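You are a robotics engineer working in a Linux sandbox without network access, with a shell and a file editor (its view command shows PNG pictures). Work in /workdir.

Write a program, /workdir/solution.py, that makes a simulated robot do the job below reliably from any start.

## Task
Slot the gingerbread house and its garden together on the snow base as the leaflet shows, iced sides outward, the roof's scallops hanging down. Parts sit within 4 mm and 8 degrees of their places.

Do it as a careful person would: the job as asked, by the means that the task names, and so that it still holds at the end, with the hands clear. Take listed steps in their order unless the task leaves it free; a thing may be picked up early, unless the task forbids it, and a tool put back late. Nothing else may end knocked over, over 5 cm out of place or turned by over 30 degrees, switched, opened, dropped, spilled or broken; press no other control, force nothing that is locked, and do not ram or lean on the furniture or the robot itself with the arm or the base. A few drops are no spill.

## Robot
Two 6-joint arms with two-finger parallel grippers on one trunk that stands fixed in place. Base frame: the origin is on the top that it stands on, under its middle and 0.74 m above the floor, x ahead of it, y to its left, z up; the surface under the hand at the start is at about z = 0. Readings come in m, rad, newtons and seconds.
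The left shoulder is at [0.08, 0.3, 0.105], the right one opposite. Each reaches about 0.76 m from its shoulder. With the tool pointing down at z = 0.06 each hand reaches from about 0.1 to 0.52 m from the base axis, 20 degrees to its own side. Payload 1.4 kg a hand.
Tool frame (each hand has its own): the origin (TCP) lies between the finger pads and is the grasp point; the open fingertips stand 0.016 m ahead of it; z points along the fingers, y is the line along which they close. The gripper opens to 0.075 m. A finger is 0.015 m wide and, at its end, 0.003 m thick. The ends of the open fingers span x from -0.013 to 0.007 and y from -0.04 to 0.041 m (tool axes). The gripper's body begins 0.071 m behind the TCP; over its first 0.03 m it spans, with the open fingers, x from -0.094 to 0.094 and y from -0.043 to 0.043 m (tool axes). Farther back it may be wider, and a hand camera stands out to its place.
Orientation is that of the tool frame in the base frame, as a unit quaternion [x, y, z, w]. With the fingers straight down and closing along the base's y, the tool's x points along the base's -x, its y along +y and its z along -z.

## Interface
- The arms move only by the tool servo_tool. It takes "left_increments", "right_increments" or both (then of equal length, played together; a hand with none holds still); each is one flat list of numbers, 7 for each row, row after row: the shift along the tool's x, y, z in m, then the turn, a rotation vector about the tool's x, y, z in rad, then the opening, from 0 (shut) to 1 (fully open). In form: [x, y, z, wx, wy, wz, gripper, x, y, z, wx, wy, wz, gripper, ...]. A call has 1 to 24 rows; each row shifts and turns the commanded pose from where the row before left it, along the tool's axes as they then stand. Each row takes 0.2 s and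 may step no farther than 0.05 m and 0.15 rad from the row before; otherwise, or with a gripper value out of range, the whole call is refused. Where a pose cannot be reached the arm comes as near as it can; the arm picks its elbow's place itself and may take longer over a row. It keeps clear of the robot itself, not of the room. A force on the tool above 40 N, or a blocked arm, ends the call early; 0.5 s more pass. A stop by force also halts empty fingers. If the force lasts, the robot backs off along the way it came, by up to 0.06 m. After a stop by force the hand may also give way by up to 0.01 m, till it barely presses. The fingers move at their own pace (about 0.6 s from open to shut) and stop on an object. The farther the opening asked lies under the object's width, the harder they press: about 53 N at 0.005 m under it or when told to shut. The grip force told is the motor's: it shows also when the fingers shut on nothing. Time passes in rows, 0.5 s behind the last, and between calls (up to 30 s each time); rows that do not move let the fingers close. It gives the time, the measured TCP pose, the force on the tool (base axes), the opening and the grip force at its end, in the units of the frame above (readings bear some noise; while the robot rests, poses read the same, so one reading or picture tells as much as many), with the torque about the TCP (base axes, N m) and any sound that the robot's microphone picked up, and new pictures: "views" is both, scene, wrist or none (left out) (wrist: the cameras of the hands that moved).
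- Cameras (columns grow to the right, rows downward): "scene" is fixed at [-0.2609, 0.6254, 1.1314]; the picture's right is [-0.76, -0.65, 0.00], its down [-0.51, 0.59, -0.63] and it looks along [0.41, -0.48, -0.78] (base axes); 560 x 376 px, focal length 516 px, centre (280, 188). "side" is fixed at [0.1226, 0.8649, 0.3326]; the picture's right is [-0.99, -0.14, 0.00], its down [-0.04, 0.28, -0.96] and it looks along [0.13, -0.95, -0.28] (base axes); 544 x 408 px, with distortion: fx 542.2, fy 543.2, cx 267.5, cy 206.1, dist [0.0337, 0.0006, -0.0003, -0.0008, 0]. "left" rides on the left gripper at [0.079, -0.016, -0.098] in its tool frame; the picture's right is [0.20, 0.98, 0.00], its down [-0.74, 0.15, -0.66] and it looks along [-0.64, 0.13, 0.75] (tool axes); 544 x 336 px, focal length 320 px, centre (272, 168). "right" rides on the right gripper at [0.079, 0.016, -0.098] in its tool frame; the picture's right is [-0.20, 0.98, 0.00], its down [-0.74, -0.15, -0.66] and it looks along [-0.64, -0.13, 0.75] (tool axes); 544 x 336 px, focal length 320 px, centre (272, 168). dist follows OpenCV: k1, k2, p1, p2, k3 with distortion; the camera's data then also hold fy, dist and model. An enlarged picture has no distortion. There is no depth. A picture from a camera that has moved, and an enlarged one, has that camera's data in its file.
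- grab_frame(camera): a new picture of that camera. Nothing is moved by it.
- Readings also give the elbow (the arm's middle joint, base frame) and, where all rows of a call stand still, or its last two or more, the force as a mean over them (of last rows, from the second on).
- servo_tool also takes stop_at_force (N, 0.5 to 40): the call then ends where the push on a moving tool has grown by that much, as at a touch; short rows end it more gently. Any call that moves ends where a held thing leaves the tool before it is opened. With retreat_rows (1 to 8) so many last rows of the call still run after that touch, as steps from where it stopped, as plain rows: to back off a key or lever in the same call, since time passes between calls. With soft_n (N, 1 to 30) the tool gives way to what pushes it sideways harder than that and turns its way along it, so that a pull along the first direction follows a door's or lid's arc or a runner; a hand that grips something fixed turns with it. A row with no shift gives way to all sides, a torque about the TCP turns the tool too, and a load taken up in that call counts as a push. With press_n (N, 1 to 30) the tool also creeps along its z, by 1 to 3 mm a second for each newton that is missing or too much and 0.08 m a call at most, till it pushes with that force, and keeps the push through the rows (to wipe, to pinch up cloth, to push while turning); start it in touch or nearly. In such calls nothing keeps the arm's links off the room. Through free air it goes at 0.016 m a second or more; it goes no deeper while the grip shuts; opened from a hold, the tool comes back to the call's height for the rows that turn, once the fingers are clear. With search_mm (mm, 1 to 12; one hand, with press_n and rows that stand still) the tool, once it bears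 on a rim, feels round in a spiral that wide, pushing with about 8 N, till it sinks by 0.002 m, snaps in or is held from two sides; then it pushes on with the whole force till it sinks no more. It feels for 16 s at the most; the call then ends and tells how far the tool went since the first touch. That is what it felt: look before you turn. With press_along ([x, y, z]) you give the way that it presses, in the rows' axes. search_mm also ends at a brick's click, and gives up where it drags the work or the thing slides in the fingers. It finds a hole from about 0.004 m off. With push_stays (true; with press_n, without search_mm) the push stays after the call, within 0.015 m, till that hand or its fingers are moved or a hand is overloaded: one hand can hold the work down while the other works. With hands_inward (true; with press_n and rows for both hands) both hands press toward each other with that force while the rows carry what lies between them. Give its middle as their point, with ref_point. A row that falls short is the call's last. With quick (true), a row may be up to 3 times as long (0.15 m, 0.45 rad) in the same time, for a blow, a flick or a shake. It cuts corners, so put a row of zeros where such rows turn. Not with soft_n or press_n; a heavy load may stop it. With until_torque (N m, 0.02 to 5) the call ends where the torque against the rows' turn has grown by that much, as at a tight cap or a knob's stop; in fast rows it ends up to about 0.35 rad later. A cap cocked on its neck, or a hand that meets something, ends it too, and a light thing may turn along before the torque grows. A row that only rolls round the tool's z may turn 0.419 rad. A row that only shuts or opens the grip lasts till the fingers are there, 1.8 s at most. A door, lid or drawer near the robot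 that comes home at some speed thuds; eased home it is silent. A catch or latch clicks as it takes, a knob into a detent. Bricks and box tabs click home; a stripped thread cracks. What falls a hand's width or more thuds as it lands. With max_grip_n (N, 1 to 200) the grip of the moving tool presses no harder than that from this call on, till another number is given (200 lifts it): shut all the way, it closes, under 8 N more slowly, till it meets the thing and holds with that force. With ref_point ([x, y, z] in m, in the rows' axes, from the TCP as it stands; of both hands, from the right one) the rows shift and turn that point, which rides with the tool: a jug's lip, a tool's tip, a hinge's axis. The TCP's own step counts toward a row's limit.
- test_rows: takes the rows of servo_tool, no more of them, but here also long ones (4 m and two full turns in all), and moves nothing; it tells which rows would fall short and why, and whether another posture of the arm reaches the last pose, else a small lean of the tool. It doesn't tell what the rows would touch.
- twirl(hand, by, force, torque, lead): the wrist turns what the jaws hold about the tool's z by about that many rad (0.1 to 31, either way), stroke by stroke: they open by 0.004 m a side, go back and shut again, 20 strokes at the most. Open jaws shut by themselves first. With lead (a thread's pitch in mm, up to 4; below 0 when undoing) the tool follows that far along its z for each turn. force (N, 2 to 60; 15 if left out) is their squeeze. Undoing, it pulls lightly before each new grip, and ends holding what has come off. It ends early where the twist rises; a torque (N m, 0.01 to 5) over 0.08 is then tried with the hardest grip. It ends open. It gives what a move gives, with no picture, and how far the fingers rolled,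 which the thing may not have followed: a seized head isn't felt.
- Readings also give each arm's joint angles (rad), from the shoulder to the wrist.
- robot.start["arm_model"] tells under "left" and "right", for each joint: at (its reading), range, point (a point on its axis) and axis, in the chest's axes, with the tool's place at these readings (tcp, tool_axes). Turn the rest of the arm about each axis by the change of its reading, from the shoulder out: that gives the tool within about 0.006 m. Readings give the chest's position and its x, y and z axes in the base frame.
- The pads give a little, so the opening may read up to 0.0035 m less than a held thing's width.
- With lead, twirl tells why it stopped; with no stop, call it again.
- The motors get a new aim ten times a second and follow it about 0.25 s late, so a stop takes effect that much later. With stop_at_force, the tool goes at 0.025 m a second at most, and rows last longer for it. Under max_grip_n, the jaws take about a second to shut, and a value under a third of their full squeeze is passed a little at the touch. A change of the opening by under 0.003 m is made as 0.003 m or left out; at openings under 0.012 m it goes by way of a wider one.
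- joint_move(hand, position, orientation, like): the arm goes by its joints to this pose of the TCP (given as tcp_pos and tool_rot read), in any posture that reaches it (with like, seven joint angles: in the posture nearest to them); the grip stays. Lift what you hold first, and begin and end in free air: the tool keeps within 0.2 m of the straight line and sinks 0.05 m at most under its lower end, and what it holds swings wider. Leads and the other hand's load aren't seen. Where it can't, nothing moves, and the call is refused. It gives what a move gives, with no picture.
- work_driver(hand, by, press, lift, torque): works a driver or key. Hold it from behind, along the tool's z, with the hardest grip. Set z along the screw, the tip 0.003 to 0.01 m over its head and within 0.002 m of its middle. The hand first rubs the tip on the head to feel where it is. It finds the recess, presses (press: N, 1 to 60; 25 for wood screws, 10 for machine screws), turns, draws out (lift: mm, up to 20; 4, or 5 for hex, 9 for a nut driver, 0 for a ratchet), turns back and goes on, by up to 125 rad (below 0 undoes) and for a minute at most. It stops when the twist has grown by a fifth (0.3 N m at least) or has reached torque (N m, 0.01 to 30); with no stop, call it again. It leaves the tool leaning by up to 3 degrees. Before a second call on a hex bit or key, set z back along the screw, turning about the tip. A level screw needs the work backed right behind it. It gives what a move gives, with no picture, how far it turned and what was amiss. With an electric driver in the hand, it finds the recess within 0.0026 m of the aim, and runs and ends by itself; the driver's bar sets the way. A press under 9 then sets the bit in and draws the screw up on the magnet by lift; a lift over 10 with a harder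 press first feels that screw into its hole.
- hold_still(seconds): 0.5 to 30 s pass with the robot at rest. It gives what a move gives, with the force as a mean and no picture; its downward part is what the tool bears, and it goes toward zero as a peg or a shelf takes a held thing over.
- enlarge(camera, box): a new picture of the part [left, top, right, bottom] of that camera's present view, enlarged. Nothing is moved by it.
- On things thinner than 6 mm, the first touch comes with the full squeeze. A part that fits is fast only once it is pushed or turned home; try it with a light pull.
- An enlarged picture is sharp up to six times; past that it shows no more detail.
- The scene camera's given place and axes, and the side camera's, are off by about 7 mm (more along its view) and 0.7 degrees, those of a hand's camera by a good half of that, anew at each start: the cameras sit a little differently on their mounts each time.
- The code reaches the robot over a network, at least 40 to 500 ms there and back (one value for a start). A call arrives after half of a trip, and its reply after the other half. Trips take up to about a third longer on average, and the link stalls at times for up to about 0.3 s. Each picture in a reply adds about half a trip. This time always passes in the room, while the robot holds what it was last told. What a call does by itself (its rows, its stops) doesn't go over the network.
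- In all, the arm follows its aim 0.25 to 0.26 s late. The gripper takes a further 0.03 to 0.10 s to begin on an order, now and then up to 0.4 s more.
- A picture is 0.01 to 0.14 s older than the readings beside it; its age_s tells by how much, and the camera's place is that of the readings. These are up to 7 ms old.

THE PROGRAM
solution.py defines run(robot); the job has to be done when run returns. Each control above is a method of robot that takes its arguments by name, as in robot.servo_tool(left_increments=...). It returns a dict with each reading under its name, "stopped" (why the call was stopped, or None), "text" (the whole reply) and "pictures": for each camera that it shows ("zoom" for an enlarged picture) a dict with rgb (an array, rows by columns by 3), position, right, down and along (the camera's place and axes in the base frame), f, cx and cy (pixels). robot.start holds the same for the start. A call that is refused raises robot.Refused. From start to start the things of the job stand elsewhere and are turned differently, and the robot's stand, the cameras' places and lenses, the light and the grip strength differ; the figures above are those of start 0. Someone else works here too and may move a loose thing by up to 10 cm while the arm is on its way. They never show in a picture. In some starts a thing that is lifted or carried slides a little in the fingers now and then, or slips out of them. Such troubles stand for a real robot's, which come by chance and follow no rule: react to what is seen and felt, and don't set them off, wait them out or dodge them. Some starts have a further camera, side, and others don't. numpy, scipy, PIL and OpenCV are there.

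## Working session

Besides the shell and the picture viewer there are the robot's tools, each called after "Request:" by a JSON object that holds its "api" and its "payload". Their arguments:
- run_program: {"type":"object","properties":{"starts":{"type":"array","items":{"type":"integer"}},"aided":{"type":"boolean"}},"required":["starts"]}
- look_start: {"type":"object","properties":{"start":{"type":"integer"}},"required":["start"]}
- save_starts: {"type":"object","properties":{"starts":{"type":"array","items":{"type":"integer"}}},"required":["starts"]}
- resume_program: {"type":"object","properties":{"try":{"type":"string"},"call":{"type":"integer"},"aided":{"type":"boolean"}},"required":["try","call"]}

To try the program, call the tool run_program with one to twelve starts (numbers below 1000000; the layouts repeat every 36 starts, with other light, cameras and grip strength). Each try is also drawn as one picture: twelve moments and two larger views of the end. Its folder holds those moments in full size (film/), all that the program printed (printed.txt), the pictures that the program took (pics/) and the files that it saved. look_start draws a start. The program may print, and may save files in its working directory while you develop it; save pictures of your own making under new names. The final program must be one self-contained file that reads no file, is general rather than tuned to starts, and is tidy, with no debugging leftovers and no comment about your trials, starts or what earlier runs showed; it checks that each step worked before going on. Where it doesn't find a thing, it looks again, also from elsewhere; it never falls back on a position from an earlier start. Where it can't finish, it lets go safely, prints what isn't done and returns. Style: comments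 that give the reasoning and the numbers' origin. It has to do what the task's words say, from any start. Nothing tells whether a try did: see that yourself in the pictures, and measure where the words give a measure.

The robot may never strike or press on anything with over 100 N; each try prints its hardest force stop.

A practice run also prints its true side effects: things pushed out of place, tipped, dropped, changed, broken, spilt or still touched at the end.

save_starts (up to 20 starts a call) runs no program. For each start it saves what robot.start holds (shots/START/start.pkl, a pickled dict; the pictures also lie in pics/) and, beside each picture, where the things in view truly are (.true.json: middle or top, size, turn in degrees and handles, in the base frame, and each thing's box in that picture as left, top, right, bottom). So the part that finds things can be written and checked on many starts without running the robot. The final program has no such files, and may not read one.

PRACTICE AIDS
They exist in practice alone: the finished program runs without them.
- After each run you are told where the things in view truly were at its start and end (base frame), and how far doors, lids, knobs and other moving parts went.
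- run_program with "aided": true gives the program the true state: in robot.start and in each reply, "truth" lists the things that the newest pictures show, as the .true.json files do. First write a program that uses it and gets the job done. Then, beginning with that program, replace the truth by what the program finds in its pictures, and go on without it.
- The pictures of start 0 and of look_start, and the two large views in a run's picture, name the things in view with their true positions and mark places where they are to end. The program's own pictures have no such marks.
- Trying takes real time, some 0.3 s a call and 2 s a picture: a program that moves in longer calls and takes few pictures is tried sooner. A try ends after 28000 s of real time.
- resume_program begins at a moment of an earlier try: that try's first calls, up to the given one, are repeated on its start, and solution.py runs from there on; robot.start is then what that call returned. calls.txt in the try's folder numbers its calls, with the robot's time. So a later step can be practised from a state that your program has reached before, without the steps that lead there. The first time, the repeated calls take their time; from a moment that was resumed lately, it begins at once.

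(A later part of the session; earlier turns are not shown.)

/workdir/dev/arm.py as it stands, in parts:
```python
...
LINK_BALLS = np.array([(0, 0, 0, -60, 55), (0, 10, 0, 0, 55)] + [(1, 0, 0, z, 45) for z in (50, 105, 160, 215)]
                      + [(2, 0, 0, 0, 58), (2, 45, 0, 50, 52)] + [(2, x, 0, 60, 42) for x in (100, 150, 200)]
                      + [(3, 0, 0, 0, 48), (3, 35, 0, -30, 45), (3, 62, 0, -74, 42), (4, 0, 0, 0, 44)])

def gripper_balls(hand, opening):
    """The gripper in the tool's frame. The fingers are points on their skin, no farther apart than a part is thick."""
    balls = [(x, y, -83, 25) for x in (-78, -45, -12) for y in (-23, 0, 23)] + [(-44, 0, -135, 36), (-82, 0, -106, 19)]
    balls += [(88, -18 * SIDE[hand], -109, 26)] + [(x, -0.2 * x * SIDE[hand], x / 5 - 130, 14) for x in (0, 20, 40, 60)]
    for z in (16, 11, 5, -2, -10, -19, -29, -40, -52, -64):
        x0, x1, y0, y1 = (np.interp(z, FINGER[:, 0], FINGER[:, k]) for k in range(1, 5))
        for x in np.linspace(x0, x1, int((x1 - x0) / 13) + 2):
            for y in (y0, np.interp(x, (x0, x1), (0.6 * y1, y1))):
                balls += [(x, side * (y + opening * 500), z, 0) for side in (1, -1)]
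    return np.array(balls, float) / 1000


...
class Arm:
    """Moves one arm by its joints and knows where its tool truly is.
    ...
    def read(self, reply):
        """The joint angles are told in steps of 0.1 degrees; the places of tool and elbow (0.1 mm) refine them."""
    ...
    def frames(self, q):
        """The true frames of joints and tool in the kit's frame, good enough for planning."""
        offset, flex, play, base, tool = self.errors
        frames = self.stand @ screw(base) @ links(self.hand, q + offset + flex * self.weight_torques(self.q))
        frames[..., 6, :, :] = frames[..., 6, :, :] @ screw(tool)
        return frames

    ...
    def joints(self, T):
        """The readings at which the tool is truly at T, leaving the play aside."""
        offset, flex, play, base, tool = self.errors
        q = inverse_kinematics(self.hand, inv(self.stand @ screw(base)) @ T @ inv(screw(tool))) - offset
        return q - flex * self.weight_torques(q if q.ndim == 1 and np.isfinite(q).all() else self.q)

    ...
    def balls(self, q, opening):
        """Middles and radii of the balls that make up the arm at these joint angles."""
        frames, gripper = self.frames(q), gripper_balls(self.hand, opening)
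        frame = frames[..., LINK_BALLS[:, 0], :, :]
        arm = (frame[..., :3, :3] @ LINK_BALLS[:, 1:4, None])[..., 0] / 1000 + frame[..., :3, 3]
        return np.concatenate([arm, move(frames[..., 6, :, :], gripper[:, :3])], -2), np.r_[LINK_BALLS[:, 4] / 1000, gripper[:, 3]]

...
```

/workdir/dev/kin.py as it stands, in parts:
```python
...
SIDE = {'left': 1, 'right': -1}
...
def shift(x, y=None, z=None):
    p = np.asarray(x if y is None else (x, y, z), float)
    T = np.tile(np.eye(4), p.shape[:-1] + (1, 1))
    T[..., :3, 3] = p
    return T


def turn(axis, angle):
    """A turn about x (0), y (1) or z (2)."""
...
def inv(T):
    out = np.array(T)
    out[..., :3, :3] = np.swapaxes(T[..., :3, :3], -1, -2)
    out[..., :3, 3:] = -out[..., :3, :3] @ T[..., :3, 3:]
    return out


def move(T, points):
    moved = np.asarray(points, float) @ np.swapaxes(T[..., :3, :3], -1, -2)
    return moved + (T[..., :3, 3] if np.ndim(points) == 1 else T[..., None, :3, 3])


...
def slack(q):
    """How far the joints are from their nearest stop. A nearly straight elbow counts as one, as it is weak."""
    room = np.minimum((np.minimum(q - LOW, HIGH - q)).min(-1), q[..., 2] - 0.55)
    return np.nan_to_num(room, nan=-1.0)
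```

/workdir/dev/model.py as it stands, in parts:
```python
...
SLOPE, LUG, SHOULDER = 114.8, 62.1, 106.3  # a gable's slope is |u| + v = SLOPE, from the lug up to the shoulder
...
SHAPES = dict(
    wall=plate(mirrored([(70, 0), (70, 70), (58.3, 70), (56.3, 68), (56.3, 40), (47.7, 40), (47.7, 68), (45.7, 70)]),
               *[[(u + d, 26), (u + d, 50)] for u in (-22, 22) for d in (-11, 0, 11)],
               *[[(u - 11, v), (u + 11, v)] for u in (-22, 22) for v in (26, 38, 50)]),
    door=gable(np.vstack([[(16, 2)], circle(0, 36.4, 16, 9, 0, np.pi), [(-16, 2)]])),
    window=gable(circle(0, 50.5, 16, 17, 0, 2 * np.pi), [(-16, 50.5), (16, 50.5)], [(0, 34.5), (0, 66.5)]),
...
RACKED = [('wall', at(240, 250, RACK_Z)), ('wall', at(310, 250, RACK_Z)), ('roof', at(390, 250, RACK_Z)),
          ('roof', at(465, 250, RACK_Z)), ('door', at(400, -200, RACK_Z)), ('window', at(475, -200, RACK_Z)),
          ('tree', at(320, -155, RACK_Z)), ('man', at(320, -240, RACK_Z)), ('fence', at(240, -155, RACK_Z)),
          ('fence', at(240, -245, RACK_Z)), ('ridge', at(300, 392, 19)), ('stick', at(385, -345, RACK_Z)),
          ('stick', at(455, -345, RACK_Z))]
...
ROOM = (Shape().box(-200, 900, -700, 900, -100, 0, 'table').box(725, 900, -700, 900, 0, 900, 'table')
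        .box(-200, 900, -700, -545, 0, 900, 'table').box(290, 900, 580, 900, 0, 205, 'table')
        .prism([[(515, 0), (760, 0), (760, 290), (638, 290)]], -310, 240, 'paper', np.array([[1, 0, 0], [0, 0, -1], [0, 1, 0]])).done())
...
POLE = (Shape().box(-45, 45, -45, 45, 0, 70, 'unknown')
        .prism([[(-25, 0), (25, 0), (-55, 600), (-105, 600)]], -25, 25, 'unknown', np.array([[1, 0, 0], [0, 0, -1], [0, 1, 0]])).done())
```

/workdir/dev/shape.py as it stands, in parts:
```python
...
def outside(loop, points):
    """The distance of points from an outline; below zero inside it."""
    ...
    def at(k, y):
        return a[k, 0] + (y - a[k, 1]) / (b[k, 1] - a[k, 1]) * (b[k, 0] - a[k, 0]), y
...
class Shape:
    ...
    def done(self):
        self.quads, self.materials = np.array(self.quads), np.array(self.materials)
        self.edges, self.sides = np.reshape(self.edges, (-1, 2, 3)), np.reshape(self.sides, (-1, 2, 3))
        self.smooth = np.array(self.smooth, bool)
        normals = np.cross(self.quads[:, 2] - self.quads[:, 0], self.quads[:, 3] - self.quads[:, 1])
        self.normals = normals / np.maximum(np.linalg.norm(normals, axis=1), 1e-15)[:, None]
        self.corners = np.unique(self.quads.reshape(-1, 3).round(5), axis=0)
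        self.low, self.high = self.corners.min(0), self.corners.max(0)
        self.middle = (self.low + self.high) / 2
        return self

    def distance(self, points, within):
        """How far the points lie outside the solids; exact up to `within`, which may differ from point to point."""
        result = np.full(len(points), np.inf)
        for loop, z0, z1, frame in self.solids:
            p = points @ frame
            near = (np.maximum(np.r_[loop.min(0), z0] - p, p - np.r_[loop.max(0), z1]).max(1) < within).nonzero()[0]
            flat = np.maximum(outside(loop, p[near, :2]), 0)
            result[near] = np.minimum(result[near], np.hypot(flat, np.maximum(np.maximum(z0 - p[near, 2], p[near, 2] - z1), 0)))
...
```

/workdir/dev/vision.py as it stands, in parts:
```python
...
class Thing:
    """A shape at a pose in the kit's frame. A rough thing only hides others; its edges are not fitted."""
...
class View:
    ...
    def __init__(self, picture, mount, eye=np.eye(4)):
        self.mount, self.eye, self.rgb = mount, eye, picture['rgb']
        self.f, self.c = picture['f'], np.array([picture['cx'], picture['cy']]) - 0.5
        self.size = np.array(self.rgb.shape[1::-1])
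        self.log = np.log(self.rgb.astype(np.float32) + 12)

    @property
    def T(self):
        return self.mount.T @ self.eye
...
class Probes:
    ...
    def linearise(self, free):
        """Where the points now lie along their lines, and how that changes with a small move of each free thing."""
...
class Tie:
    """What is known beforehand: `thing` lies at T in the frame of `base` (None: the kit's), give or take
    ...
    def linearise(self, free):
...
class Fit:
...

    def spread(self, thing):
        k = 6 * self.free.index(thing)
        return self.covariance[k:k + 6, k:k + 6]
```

View /tmp/a.png

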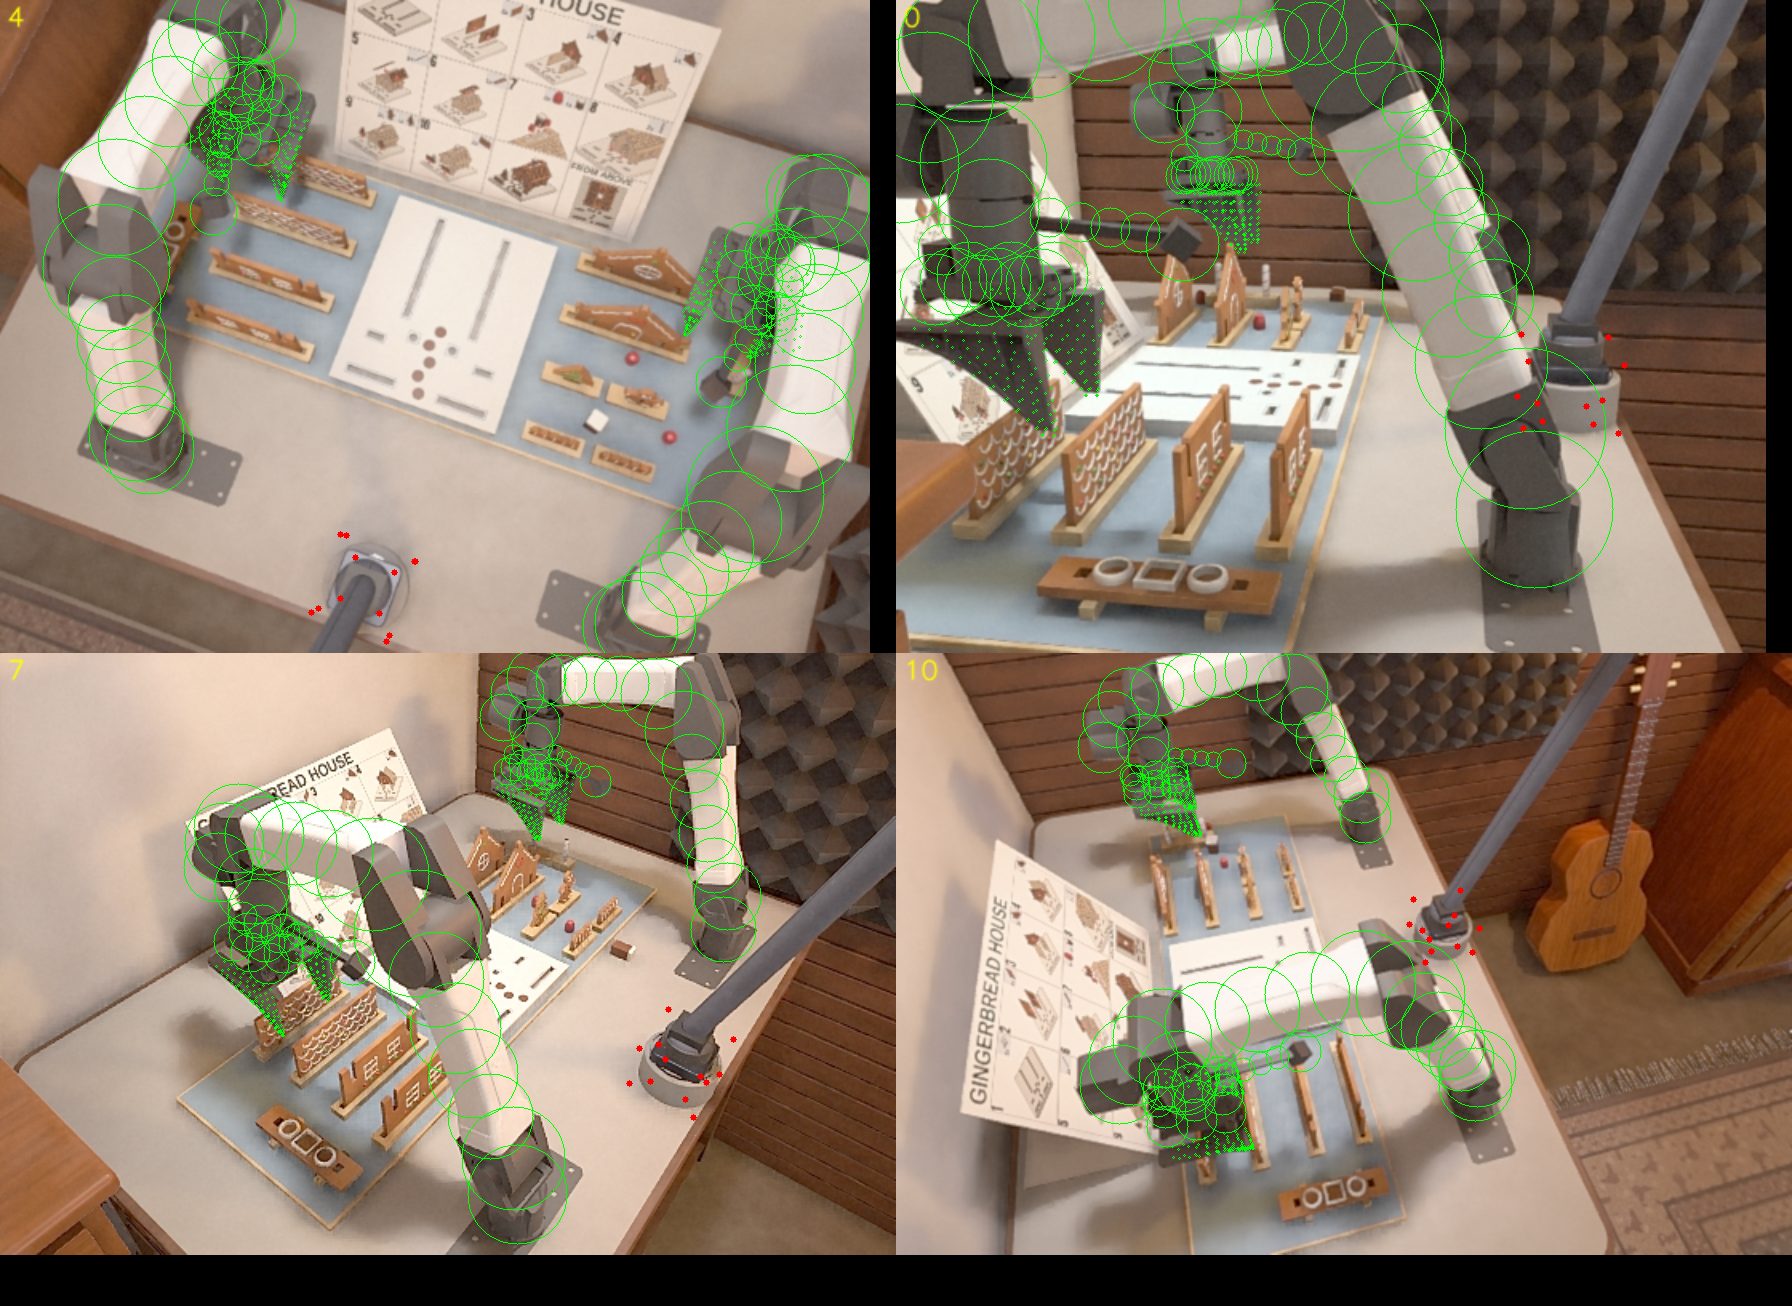

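```bash
cd /workdir/dev; sed -i 's/(3, 62, 0, -74, 42)/(3, 68, 0, -74, 44)/; s/(88, -18 \* SIDE\[hand\], -109, 26)/(89, -18 * SIDE[hand], -107, 25)/' arm.py
python3 - <<'E'
s=open('shape.py').read()
s=s.replace("""        self.middle = (self.low + self.high) / 2
        return self
""","""        self.middle = (self.low + self.high) / 2
        return self

    def skin(self, spacing=0.007):
        \"\"\"Points all over the surface, the corners among them.\"\"\"
        grid = np.stack(np.meshgrid(*(np.linspace(a, b, int((b - a) / spacing) + 2) for a, b in zip(self.low, self.high))), -1)
        grid = grid.reshape(-1, 3)
        points = np.vstack([self.edges[:, 0], self.edges.mean(1), grid[self.distance(grid, 0.001) < 1e-5]])
        return points[np.unique(np.floor(points / spacing + 0.5), axis=0, return_index=True)[1]]
""")
open('shape.py','w').write(s)
s=open('vision.py').read()
s=s.replace("""        self.size = np.array(self.rgb.shape[1::-1])
""","""        self.size = np.array(self.rgb.shape[1::-1])
        if picture.get('dist') is not None:
            lens = np.array([[self.f, 0, self.c[0]], [0, picture.get('fy', self.f), self.c[1]], [0, 0, 1]])
            self.rgb = cv2.undistort(self.rgb, lens, np.array(picture['dist']), None, lens * [[1] * 3, [1, self.f / lens[1, 1], 1], [1] * 3])
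""")
s=s.replace("""    def spread(self, thing):
        k = 6 * self.free.index(thing)
        return self.covariance[k:k + 6, k:k + 6]""","""    def spread(self, thing, base=None):
        \"\"\"The covariance of a thing's pose, or of its pose as seen from `base`.\"\"\"
        J = Tie(thing, base, np.eye(4), np.ones(6)).linearise(self.free)[1]
        return J @ self.covariance @ J.T""")
open('vision.py','w').write(s)
E
cat > plan.py <<'E'
from arm import *
from scipy.sparse.csgraph import dijkstra
from scipy.spatial.distance import cdist
#--
# ---------------------------------------------------------------------------------------------------------------
# Planning: clearances, routes and grasps.
# ---------------------------------------------------------------------------------------------------------------
LEVERS = np.array([0.42, 0.42, 0.38, 0.28, 0.22, 0.13])  # about how far (m) the hand's outermost bits go per rad
SKINS = {kind: SHAPES[kind].skin() for kind in SHAPES if kind not in ('base', 'board')}


class Balls:
    """An arm that stands still, as an obstacle for the other."""

    def __init__(self, middles, radii):
        self.middles, self.radii = middles, radii
        self.corners = np.vstack([middles - radii[:, None], middles + radii[:, None]])

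    def distance(self, points, within):
        result = np.full(len(points), np.inf)
        large = self.radii > 0.02
        for group in (large, ~large):
            middles, radii = self.middles[group], self.radii[group]
            rows = (np.maximum(middles.min(0) - points, points - middles.max(0)).max(1) < within + radii.max()).nonzero()[0]
            for chunk in np.array_split(rows, len(rows) // 20000 + 1):
                result[chunk] = np.minimum(result[chunk], (cdist(points[chunk], middles) - radii).min(1, initial=np.inf))
        return result


def gaps(points, radii, things, most=0.02):
    """The least gap, up to `most`, between the things and each set of balls (the last two axes of `points`)."""
    flat, radii = points.reshape(-1, 3), np.broadcast_to(radii, points.shape[:-1]).ravel()
    within, gap = radii + most, np.full(len(flat), float(most))
    lows, highs = (flat - within[:, None]).T.copy(), (flat + within[:, None]).T.copy()
    for thing in things:
        box = move(thing.T, thing.shape.corners)
        near = ((lows < box.max(0)[:, None]) & (highs > box.min(0)[:, None])).all(0).nonzero()[0]
        if len(near):
            gap[near] = np.minimum(gap[near], thing.shape.distance(move(inv(thing.T), flat[near]), within[near]) - radii[near])
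    return gap.reshape(points.shape[:-1]).min(-1)


def clearance(arm, q, opening, things, load=None, most=0.02):
    """The least gap for each row of joint angles. `load`: points in the tool's frame that ride along."""
    if not len(q):
        return np.zeros(0)
    points, radii = arm.balls(q, opening)
    if load is not None:
        points, radii = np.concatenate([points, move(arm.frames(q)[:, 6], load)], 1), np.r_[radii, np.zeros(len(load))]
    # The first five balls are the arm's own foot and upper arm, which the hand may swing into.
    hand = np.r_[len(LINK_BALLS):len(LINK_BALLS) + 16, len(LINK_BALLS) + 16:len(radii):5]
    own = np.linalg.norm(points[:, hand, None] - points[:, None, :5], axis=3) - radii[hand, None] - radii[:5]
    return np.minimum(gaps(points[:, 2:], radii[2:], things, most), own.min((1, 2)))


def span(a, b):
    return np.linalg.norm((b - a) * LEVERS, axis=-1)


def route(arm, goal, things, load, margin=0.012):
    """Corners of a short free way in joint space, or None. Edges of a random map are tested only when they are wanted."""
    def gap(q):
        return clearance(arm, q, arm.opening, things, load)
    random = np.random.default_rng(0)
    ends = np.array([arm.q, goal])
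    end_gaps = gap(ends)
    for count in (0, 150, 600):
        nodes = ends[0] + random.uniform(-0.1, 1.1, (count, 1)) * (ends[1] - ends[0])
        nodes = nodes + random.standard_normal((count, 6)) * random.uniform(0.02, 0.16, (count, 1)) / np.maximum(LEVERS, 0.25)
        nodes = nodes[slack(nodes) > 0.06]
        nodes = np.vstack([ends, nodes[gap(nodes) > margin]])
        cost = span(nodes[:, None], nodes) + 0.03
        free = np.zeros(cost.shape, bool)
        for _ in range(150):
            length, previous = dijkstra(cost, indices=0, return_predecessors=True)
            if np.isinf(length[1]):
                break
            way = [1]
            while way[0]:
                way.insert(0, previous[way[0]])
            for i, j in zip(way, way[1:]):
                if not free[i, j]:
                    q = np.linspace(nodes[i], nodes[j], int(cost[i, j] / 0.009))
                    # An end may be tighter than the margin; the way has to widen from there.
                    wanted = np.minimum(margin, (end_gaps - 0.001 + 0.1 * span(q[:, None], ends)).min(1))
                    if (gap(q) < wanted).any():
                        cost[i, j] = cost[j, i] = np.inf
                        break
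                    free[i, j] = free[j, i] = True
            else:
                return nodes[way]
    return None


class Grasps:
    """All ways to hold a kind of part. `poses[k, c]` is the tool in the part's frame for grasp c, turned by the part's
    k-th symmetry. `cost` favours a grip over the part's middle, where a push from below doesn't swivel it."""

    def __init__(self, kind):
        shape = SHAPES[kind]
        self.symmetries = turn(2, np.arange(0, 2 * np.pi - 0.01, 2 * np.pi / dict(stick=24, gumdrop=24, chimney=4, ridge=2).get(kind, 1)))
        across_x, across_z = turn(2, np.pi / 2), turn(0, np.pi / 2)
        # A pinch: its middle (mm), a turn that brings y to its direction, its width, how far (mm) ahead of the TCP, a cost.
        if kind == 'stick':
            pinches = [((0, 0, z), np.eye(4), 10, ahead, abs(z - 42) / 60) for z in (26, 34, 42, 50) for ahead in (6, 12)]
        elif kind == 'gumdrop':
            pinches = [((0, 0, z), np.eye(4), 18, ahead, 0.0) for z in (9, 12) for ahead in (9, 13)]
        elif kind == 'chimney':
            pinches = [((0, 0, z), np.eye(4), 20, ahead, 0.0) for z in (14, 20, 26) for ahead in (7, 12)]
        elif kind == 'ridge':
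            pinches = [((x, 0, 4), np.eye(4), 36, ahead, abs(x) / 40 + (ahead > 9) / 3) for x in range(-60, 61, 10) for ahead in (8, 13)]
            pinches += [((x, y, 4), across_z, 8, 11, 2 + abs(x) / 40) for x in (-67, 67) for y in (-10, 0, 10)]
        else:
            grid = np.stack(np.meshgrid(np.arange(-66, 67, 6), np.arange(6, 118, 6)), -1).reshape(-1, 2)
            inside = -outside(shape.solids[0][0] * 1000, grid)
            pinches = [((0, -u, v), across_x, 7, 7, abs(u) / 30 + max(0, 9 - deep) / 4)
                       for (u, v), deep in zip(grid, inside) if deep > 4.9]
        rolls = (turn(1, np.radians(np.arange(0, 360, 15)))[:, None] @ turn(2, np.array([0, np.pi]))).reshape(-1, 4, 4)
        poses = np.concatenate([shift(np.array(p) / 1000) @ axis @ rolls @ shift(0, 0, -ahead / 1000) for p, axis, _, ahead, _ in pinches])
        width, ahead, cost = (np.repeat([pinch[k] for pinch in pinches], len(rolls)) for k in (2, 3, 4))
        # How far the part reaches back between the fingers: the hand has to back off that much to come free.
        back = -move(inv(poses), SKINS[kind])
        depth = np.where((back[..., 0] > -0.012) & (back[..., 0] < 0.03 + np.maximum(back[..., 2], 0)), back[..., 2], -1).max(1)
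        keep = depth < 0.05
        self.poses, self.width, self.depth = self.symmetries[:, None] @ poses[keep], width[keep] / 1000, depth[keep]
        self.cost = cost[keep] + np.maximum(self.depth - 0.015, 0) * 25
        self.opening = np.minimum(self.width + 0.014, 0.075)


def grasp_costs(arm, grasps, T, rise, things, chosen=None):
    """What it costs this arm to take or leave a part at T with each grasp (inf: it can't). The part is to go straight
    up by `rise`, and the open hand straight back."""
    tools = T @ grasps.poses
    ways = np.stack([tools, tools @ shift(np.outer(grasps.depth + 0.026, (0, 0, -1))), shift(0, 0, rise) @ tools], -3)
    q = arm.joints(ways)
    room = slack(q).min(-1)
    cost = np.where(room > 0.05, 8 * np.maximum(0.2 - room, 0) + 0.4 * (1 + tools[..., 2, 2]), np.inf)
    if chosen is not None:
        cost[:, ~chosen] = np.inf
    for opening in np.unique(grasps.opening):
        for step in (q[..., 0, :], q[..., 1, :], (q[..., 0, :] + q[..., 1, :]) / 2, q[..., 2, :]):
            rows = np.isfinite(cost) & (grasps.opening == opening)
            gap = clearance(arm, step[rows], opening, things, most=0.008)
            cost[rows] += np.where(gap > 0.001, (0.008 - gap) ** 2 * 30000, np.inf)
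    return cost
E
cat > t.py <<'E'
from plan import *
import pickle,time
np.set_printoptions(precision=2,suppress=True,linewidth=200)
class R: pass
r=R();r.start=pickle.load(open('../shots/0/start.pkl','rb'))
arms={h:Arm(r,h) for h in SIDE}
fixed=[Thing('room',ROOM),Thing('pole',POLE),Thing('base',SHAPES['base']),Thing('board',SHAPES['board'])]
parts=[Thing(n,SHAPES[n],T) for n,T in RACKED]+[Thing('gumdrop',SHAPES['gumdrop'],at(371,-233,9)),Thing('gumdrop',SHAPES['gumdrop'],at(486,-354,9)),Thing('chimney',SHAPES['chimney'],at(290,-421,10)@turn(1,np.pi/2)@shift(0,0,-.018))]
def roof(s): return at(395,25,27,-90*s)@shift(-LUG/1e3,0,(SLOPE-LUG)/1e3)@turn(1,np.pi/4)@shift(-.0035,0,0)
jobs=[(0,at(395,70,17,-90),.025),(1,at(395,-20,17,90),.025),(5,at(447,25,27,180),.07),(4,at(343,25,27),.07),(2,roof(1),.02),(3,roof(-1),.02),(10,at(395,25,133.3),.02),(13,at(364,25,141.3),.015),(14,at(426,25,141.3),.015),(15,at(395,25,141.3),.015),
 (11,at(302,51,17),.02),(12,at(302,-1,17),.02),(6,at(288,97,17),.02),(7,at(288,-47,17),.02),(8,at(238,85,17),.02),(9,at(238,-35,17),.02)]
G={}
for k,goal,rise in jobs:
    p=parts[k];t0=time.time()
    if p.name not in G: G[p.name]=Grasps(p.name)
    g=G[p.name];t1=time.time();others=fixed+[x for x in parts if x is not p];out=[]
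    for h,a in arms.items():
        c1=grasp_costs(a,g,p.T,.025,others);c2=grasp_costs(a,g,goal,rise,others)
        tot=c1.min(0)+c2.min(0)+g.cost;b=tot.argmin()
        s=f'{h} pick {np.isfinite(c1).sum()} place {np.isfinite(c2).sum()} both {np.isfinite(tot).sum()}'
        if np.isfinite(tot[b]):
            T=g.poses[c2[:,b].argmin(),b];s+=f' best {tot[b]:.2f}={c1[:,b].min():.2f}+{c2[:,b].min():.2f}+{g.cost[b]:.2f} p{T[:3,3]*1e3} z{(goal@T)[:3,2]} x{(goal@T)[:3,0]}'
        out.append(s)
    print(p.name,g.poses.shape[:2],'%.1f %.1f s'%(t1-t0,time.time()-t1));print('   ',out[0]);print('   ',out[1])
    p.T=goal
E
python3 t.py
```

```text
wall (1, 4342) 0.2 1.0 s
    left pick 795 place 367 both 121 best 0.57=0.55+0.01+0.00 p[-0.   -1.81 66.76] z[ 0.26  0.   -0.97] x[-0.97 -0.   -0.26]
    right pick 121 place 232 both 121 best 0.27=0.12+0.12+0.04 p[-0.   -4.95 64.95] z[ 0.71 -0.   -0.71] x[-0.71 -0.   -0.71]
wall (1, 4342) 0.0 0.9 s
    left pick 895 place 300 both 232 best 0.11=0.05+0.05+0.00 p[ 0.    3.5  66.06] z[ 0.5  -0.   -0.87] x[-0.87 -0.   -0.5 ]
    right pick 71 place 330 both 0
window (1, 4296) 0.3 0.5 s
    left pick 0 place 295 both 0
    right pick 244 place 123 both 0
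door (1, 4296) 0.1 0.7 s
    left pick 3 place 284 both 3 best 2.17=1.46+0.12+0.60 p[ 0.   22.95 88.95] z[-0.   -0.71 -0.71] x[-0.    0.71 -0.71]
    right pick 588 place 146 both 113 best 0.51=0.46+0.05+0.00 p[ -0.    -3.5  102.06] z[ 0.    0.5  -0.87] x[-0.   -0.87 -0.5 ]
roof (1, 5707) 0.2 1.1 s
    left pick 1315 place 1 both 0
    right pick 0 place 185 both 0
roof (1, 5707) 0.0 0.9 s
    left pick 921 place 41 both 22 best 2.14=0.37+1.77+0.00 p[ 0.    1.81 60.76] z[ 0.26 -0.68 -0.68] x[-0.97 -0.18 -0.18]
    right pick 0 place 0 both 0
ridge (2, 1206) 0.0 0.5 s
    left pick 169 place 178 both 54 best 0.92=0.05+0.53+0.33 p[-6.5   0.   15.26] z[ 0.5  -0.   -0.87] x[-0.87 -0.   -0.5 ]
    right pick 0 place 158 both 0
gumdrop (24, 192) 0.0 0.6 s
    left pick 0 place 225 both 0
    right pick 117 place 186 both 6 best 0.52=0.12+0.40+0.00 p[-4.6  -4.6  23.26] z[ 0.35  0.35 -0.87] x[-0.61 -0.61 -0.5 ]
gumdrop (24, 192) 0.0 0.4 s
    left pick 0 place 114 both 0
    right pick 82 place 100 both 10 best 0.80=0.37+0.44+0.00 p[-6.28 -1.68 23.26] z[ 0.48  0.13 -0.87] x[-0.84 -0.22 -0.5 ]
chimney (4, 288) 0.0 0.2 s
    left pick 0 place 112 both 0
    right pick 33 place 112 both 15 best 0.52=0.12+0.40+0.00 p[-12.   0.  26.] z[1. 0. 0.] x[ 0.  0. -1.]
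stick (24, 384) 0.0 1.4 s
    left pick 0 place 306 both 0
    right pick 1008 place 256 both 70 best 0.03=0.01+0.01+0.00 p[-3.    0.8  53.59] z[ 0.25 -0.07 -0.97] x[ 0.93 -0.25  0.26]
stick (24, 384) 0.0 1.6 s
    left pick 0 place 278 both 0
    right pick 970 place 296 both 72 best 0.03=0.01+0.01+0.00 p[-1.5  0.4 47.8] z[ 0.25 -0.07 -0.97] x[ 0.93 -0.25  0.26]
tree (1, 1076) 0.0 0.2 s
    left pick 0 place 100 both 0
    right pick 138 place 16 both 16 best 0.13=0.01+0.01+0.10 p[-0.   -1.81 66.76] z[ 0.    0.26 -0.97] x[-0.   -0.97 -0.26]
man (1, 1138) 0.0 0.3 s
    left pick 15 place 12 both 0
    right pick 190 place 46 both 43 best 0.10=0.01+0.01+0.07 p[-0.   -1.81 66.76] z[ 0.    0.26 -0.97] x[-0.   -0.97 -0.26]
fence (1, 1712) 0.0 0.3 s
    left pick 25 place 50 both 25 best 0.93=0.30+0.51+0.13 p[ 0.    1.81 30.76] z[-0.   -0.26 -0.97] x[-0.    0.97 -0.26]
    right pick 60 place 32 both 28 best 0.93=0.30+0.51+0.13 p[-0.   -1.81 30.76] z[ 0.    0.26 -0.97] x[-0.   -0.97 -0.26]
fence (1, 1712) 0.0 0.3 s
    left pick 13 place 27 both 4 best 1.69=0.51+0.65+0.53 p[ 0.   15.5  30.06] z[-0.   -0.5  -0.87] x[-0.    0.87 -0.5 ]
    right pick 92 place 39 both 34 best 0.52=0.12+0.27+0.13 p[-0. -0. 31.] z[ 0.  0. -1.] x[-0. -1. -0.]
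```

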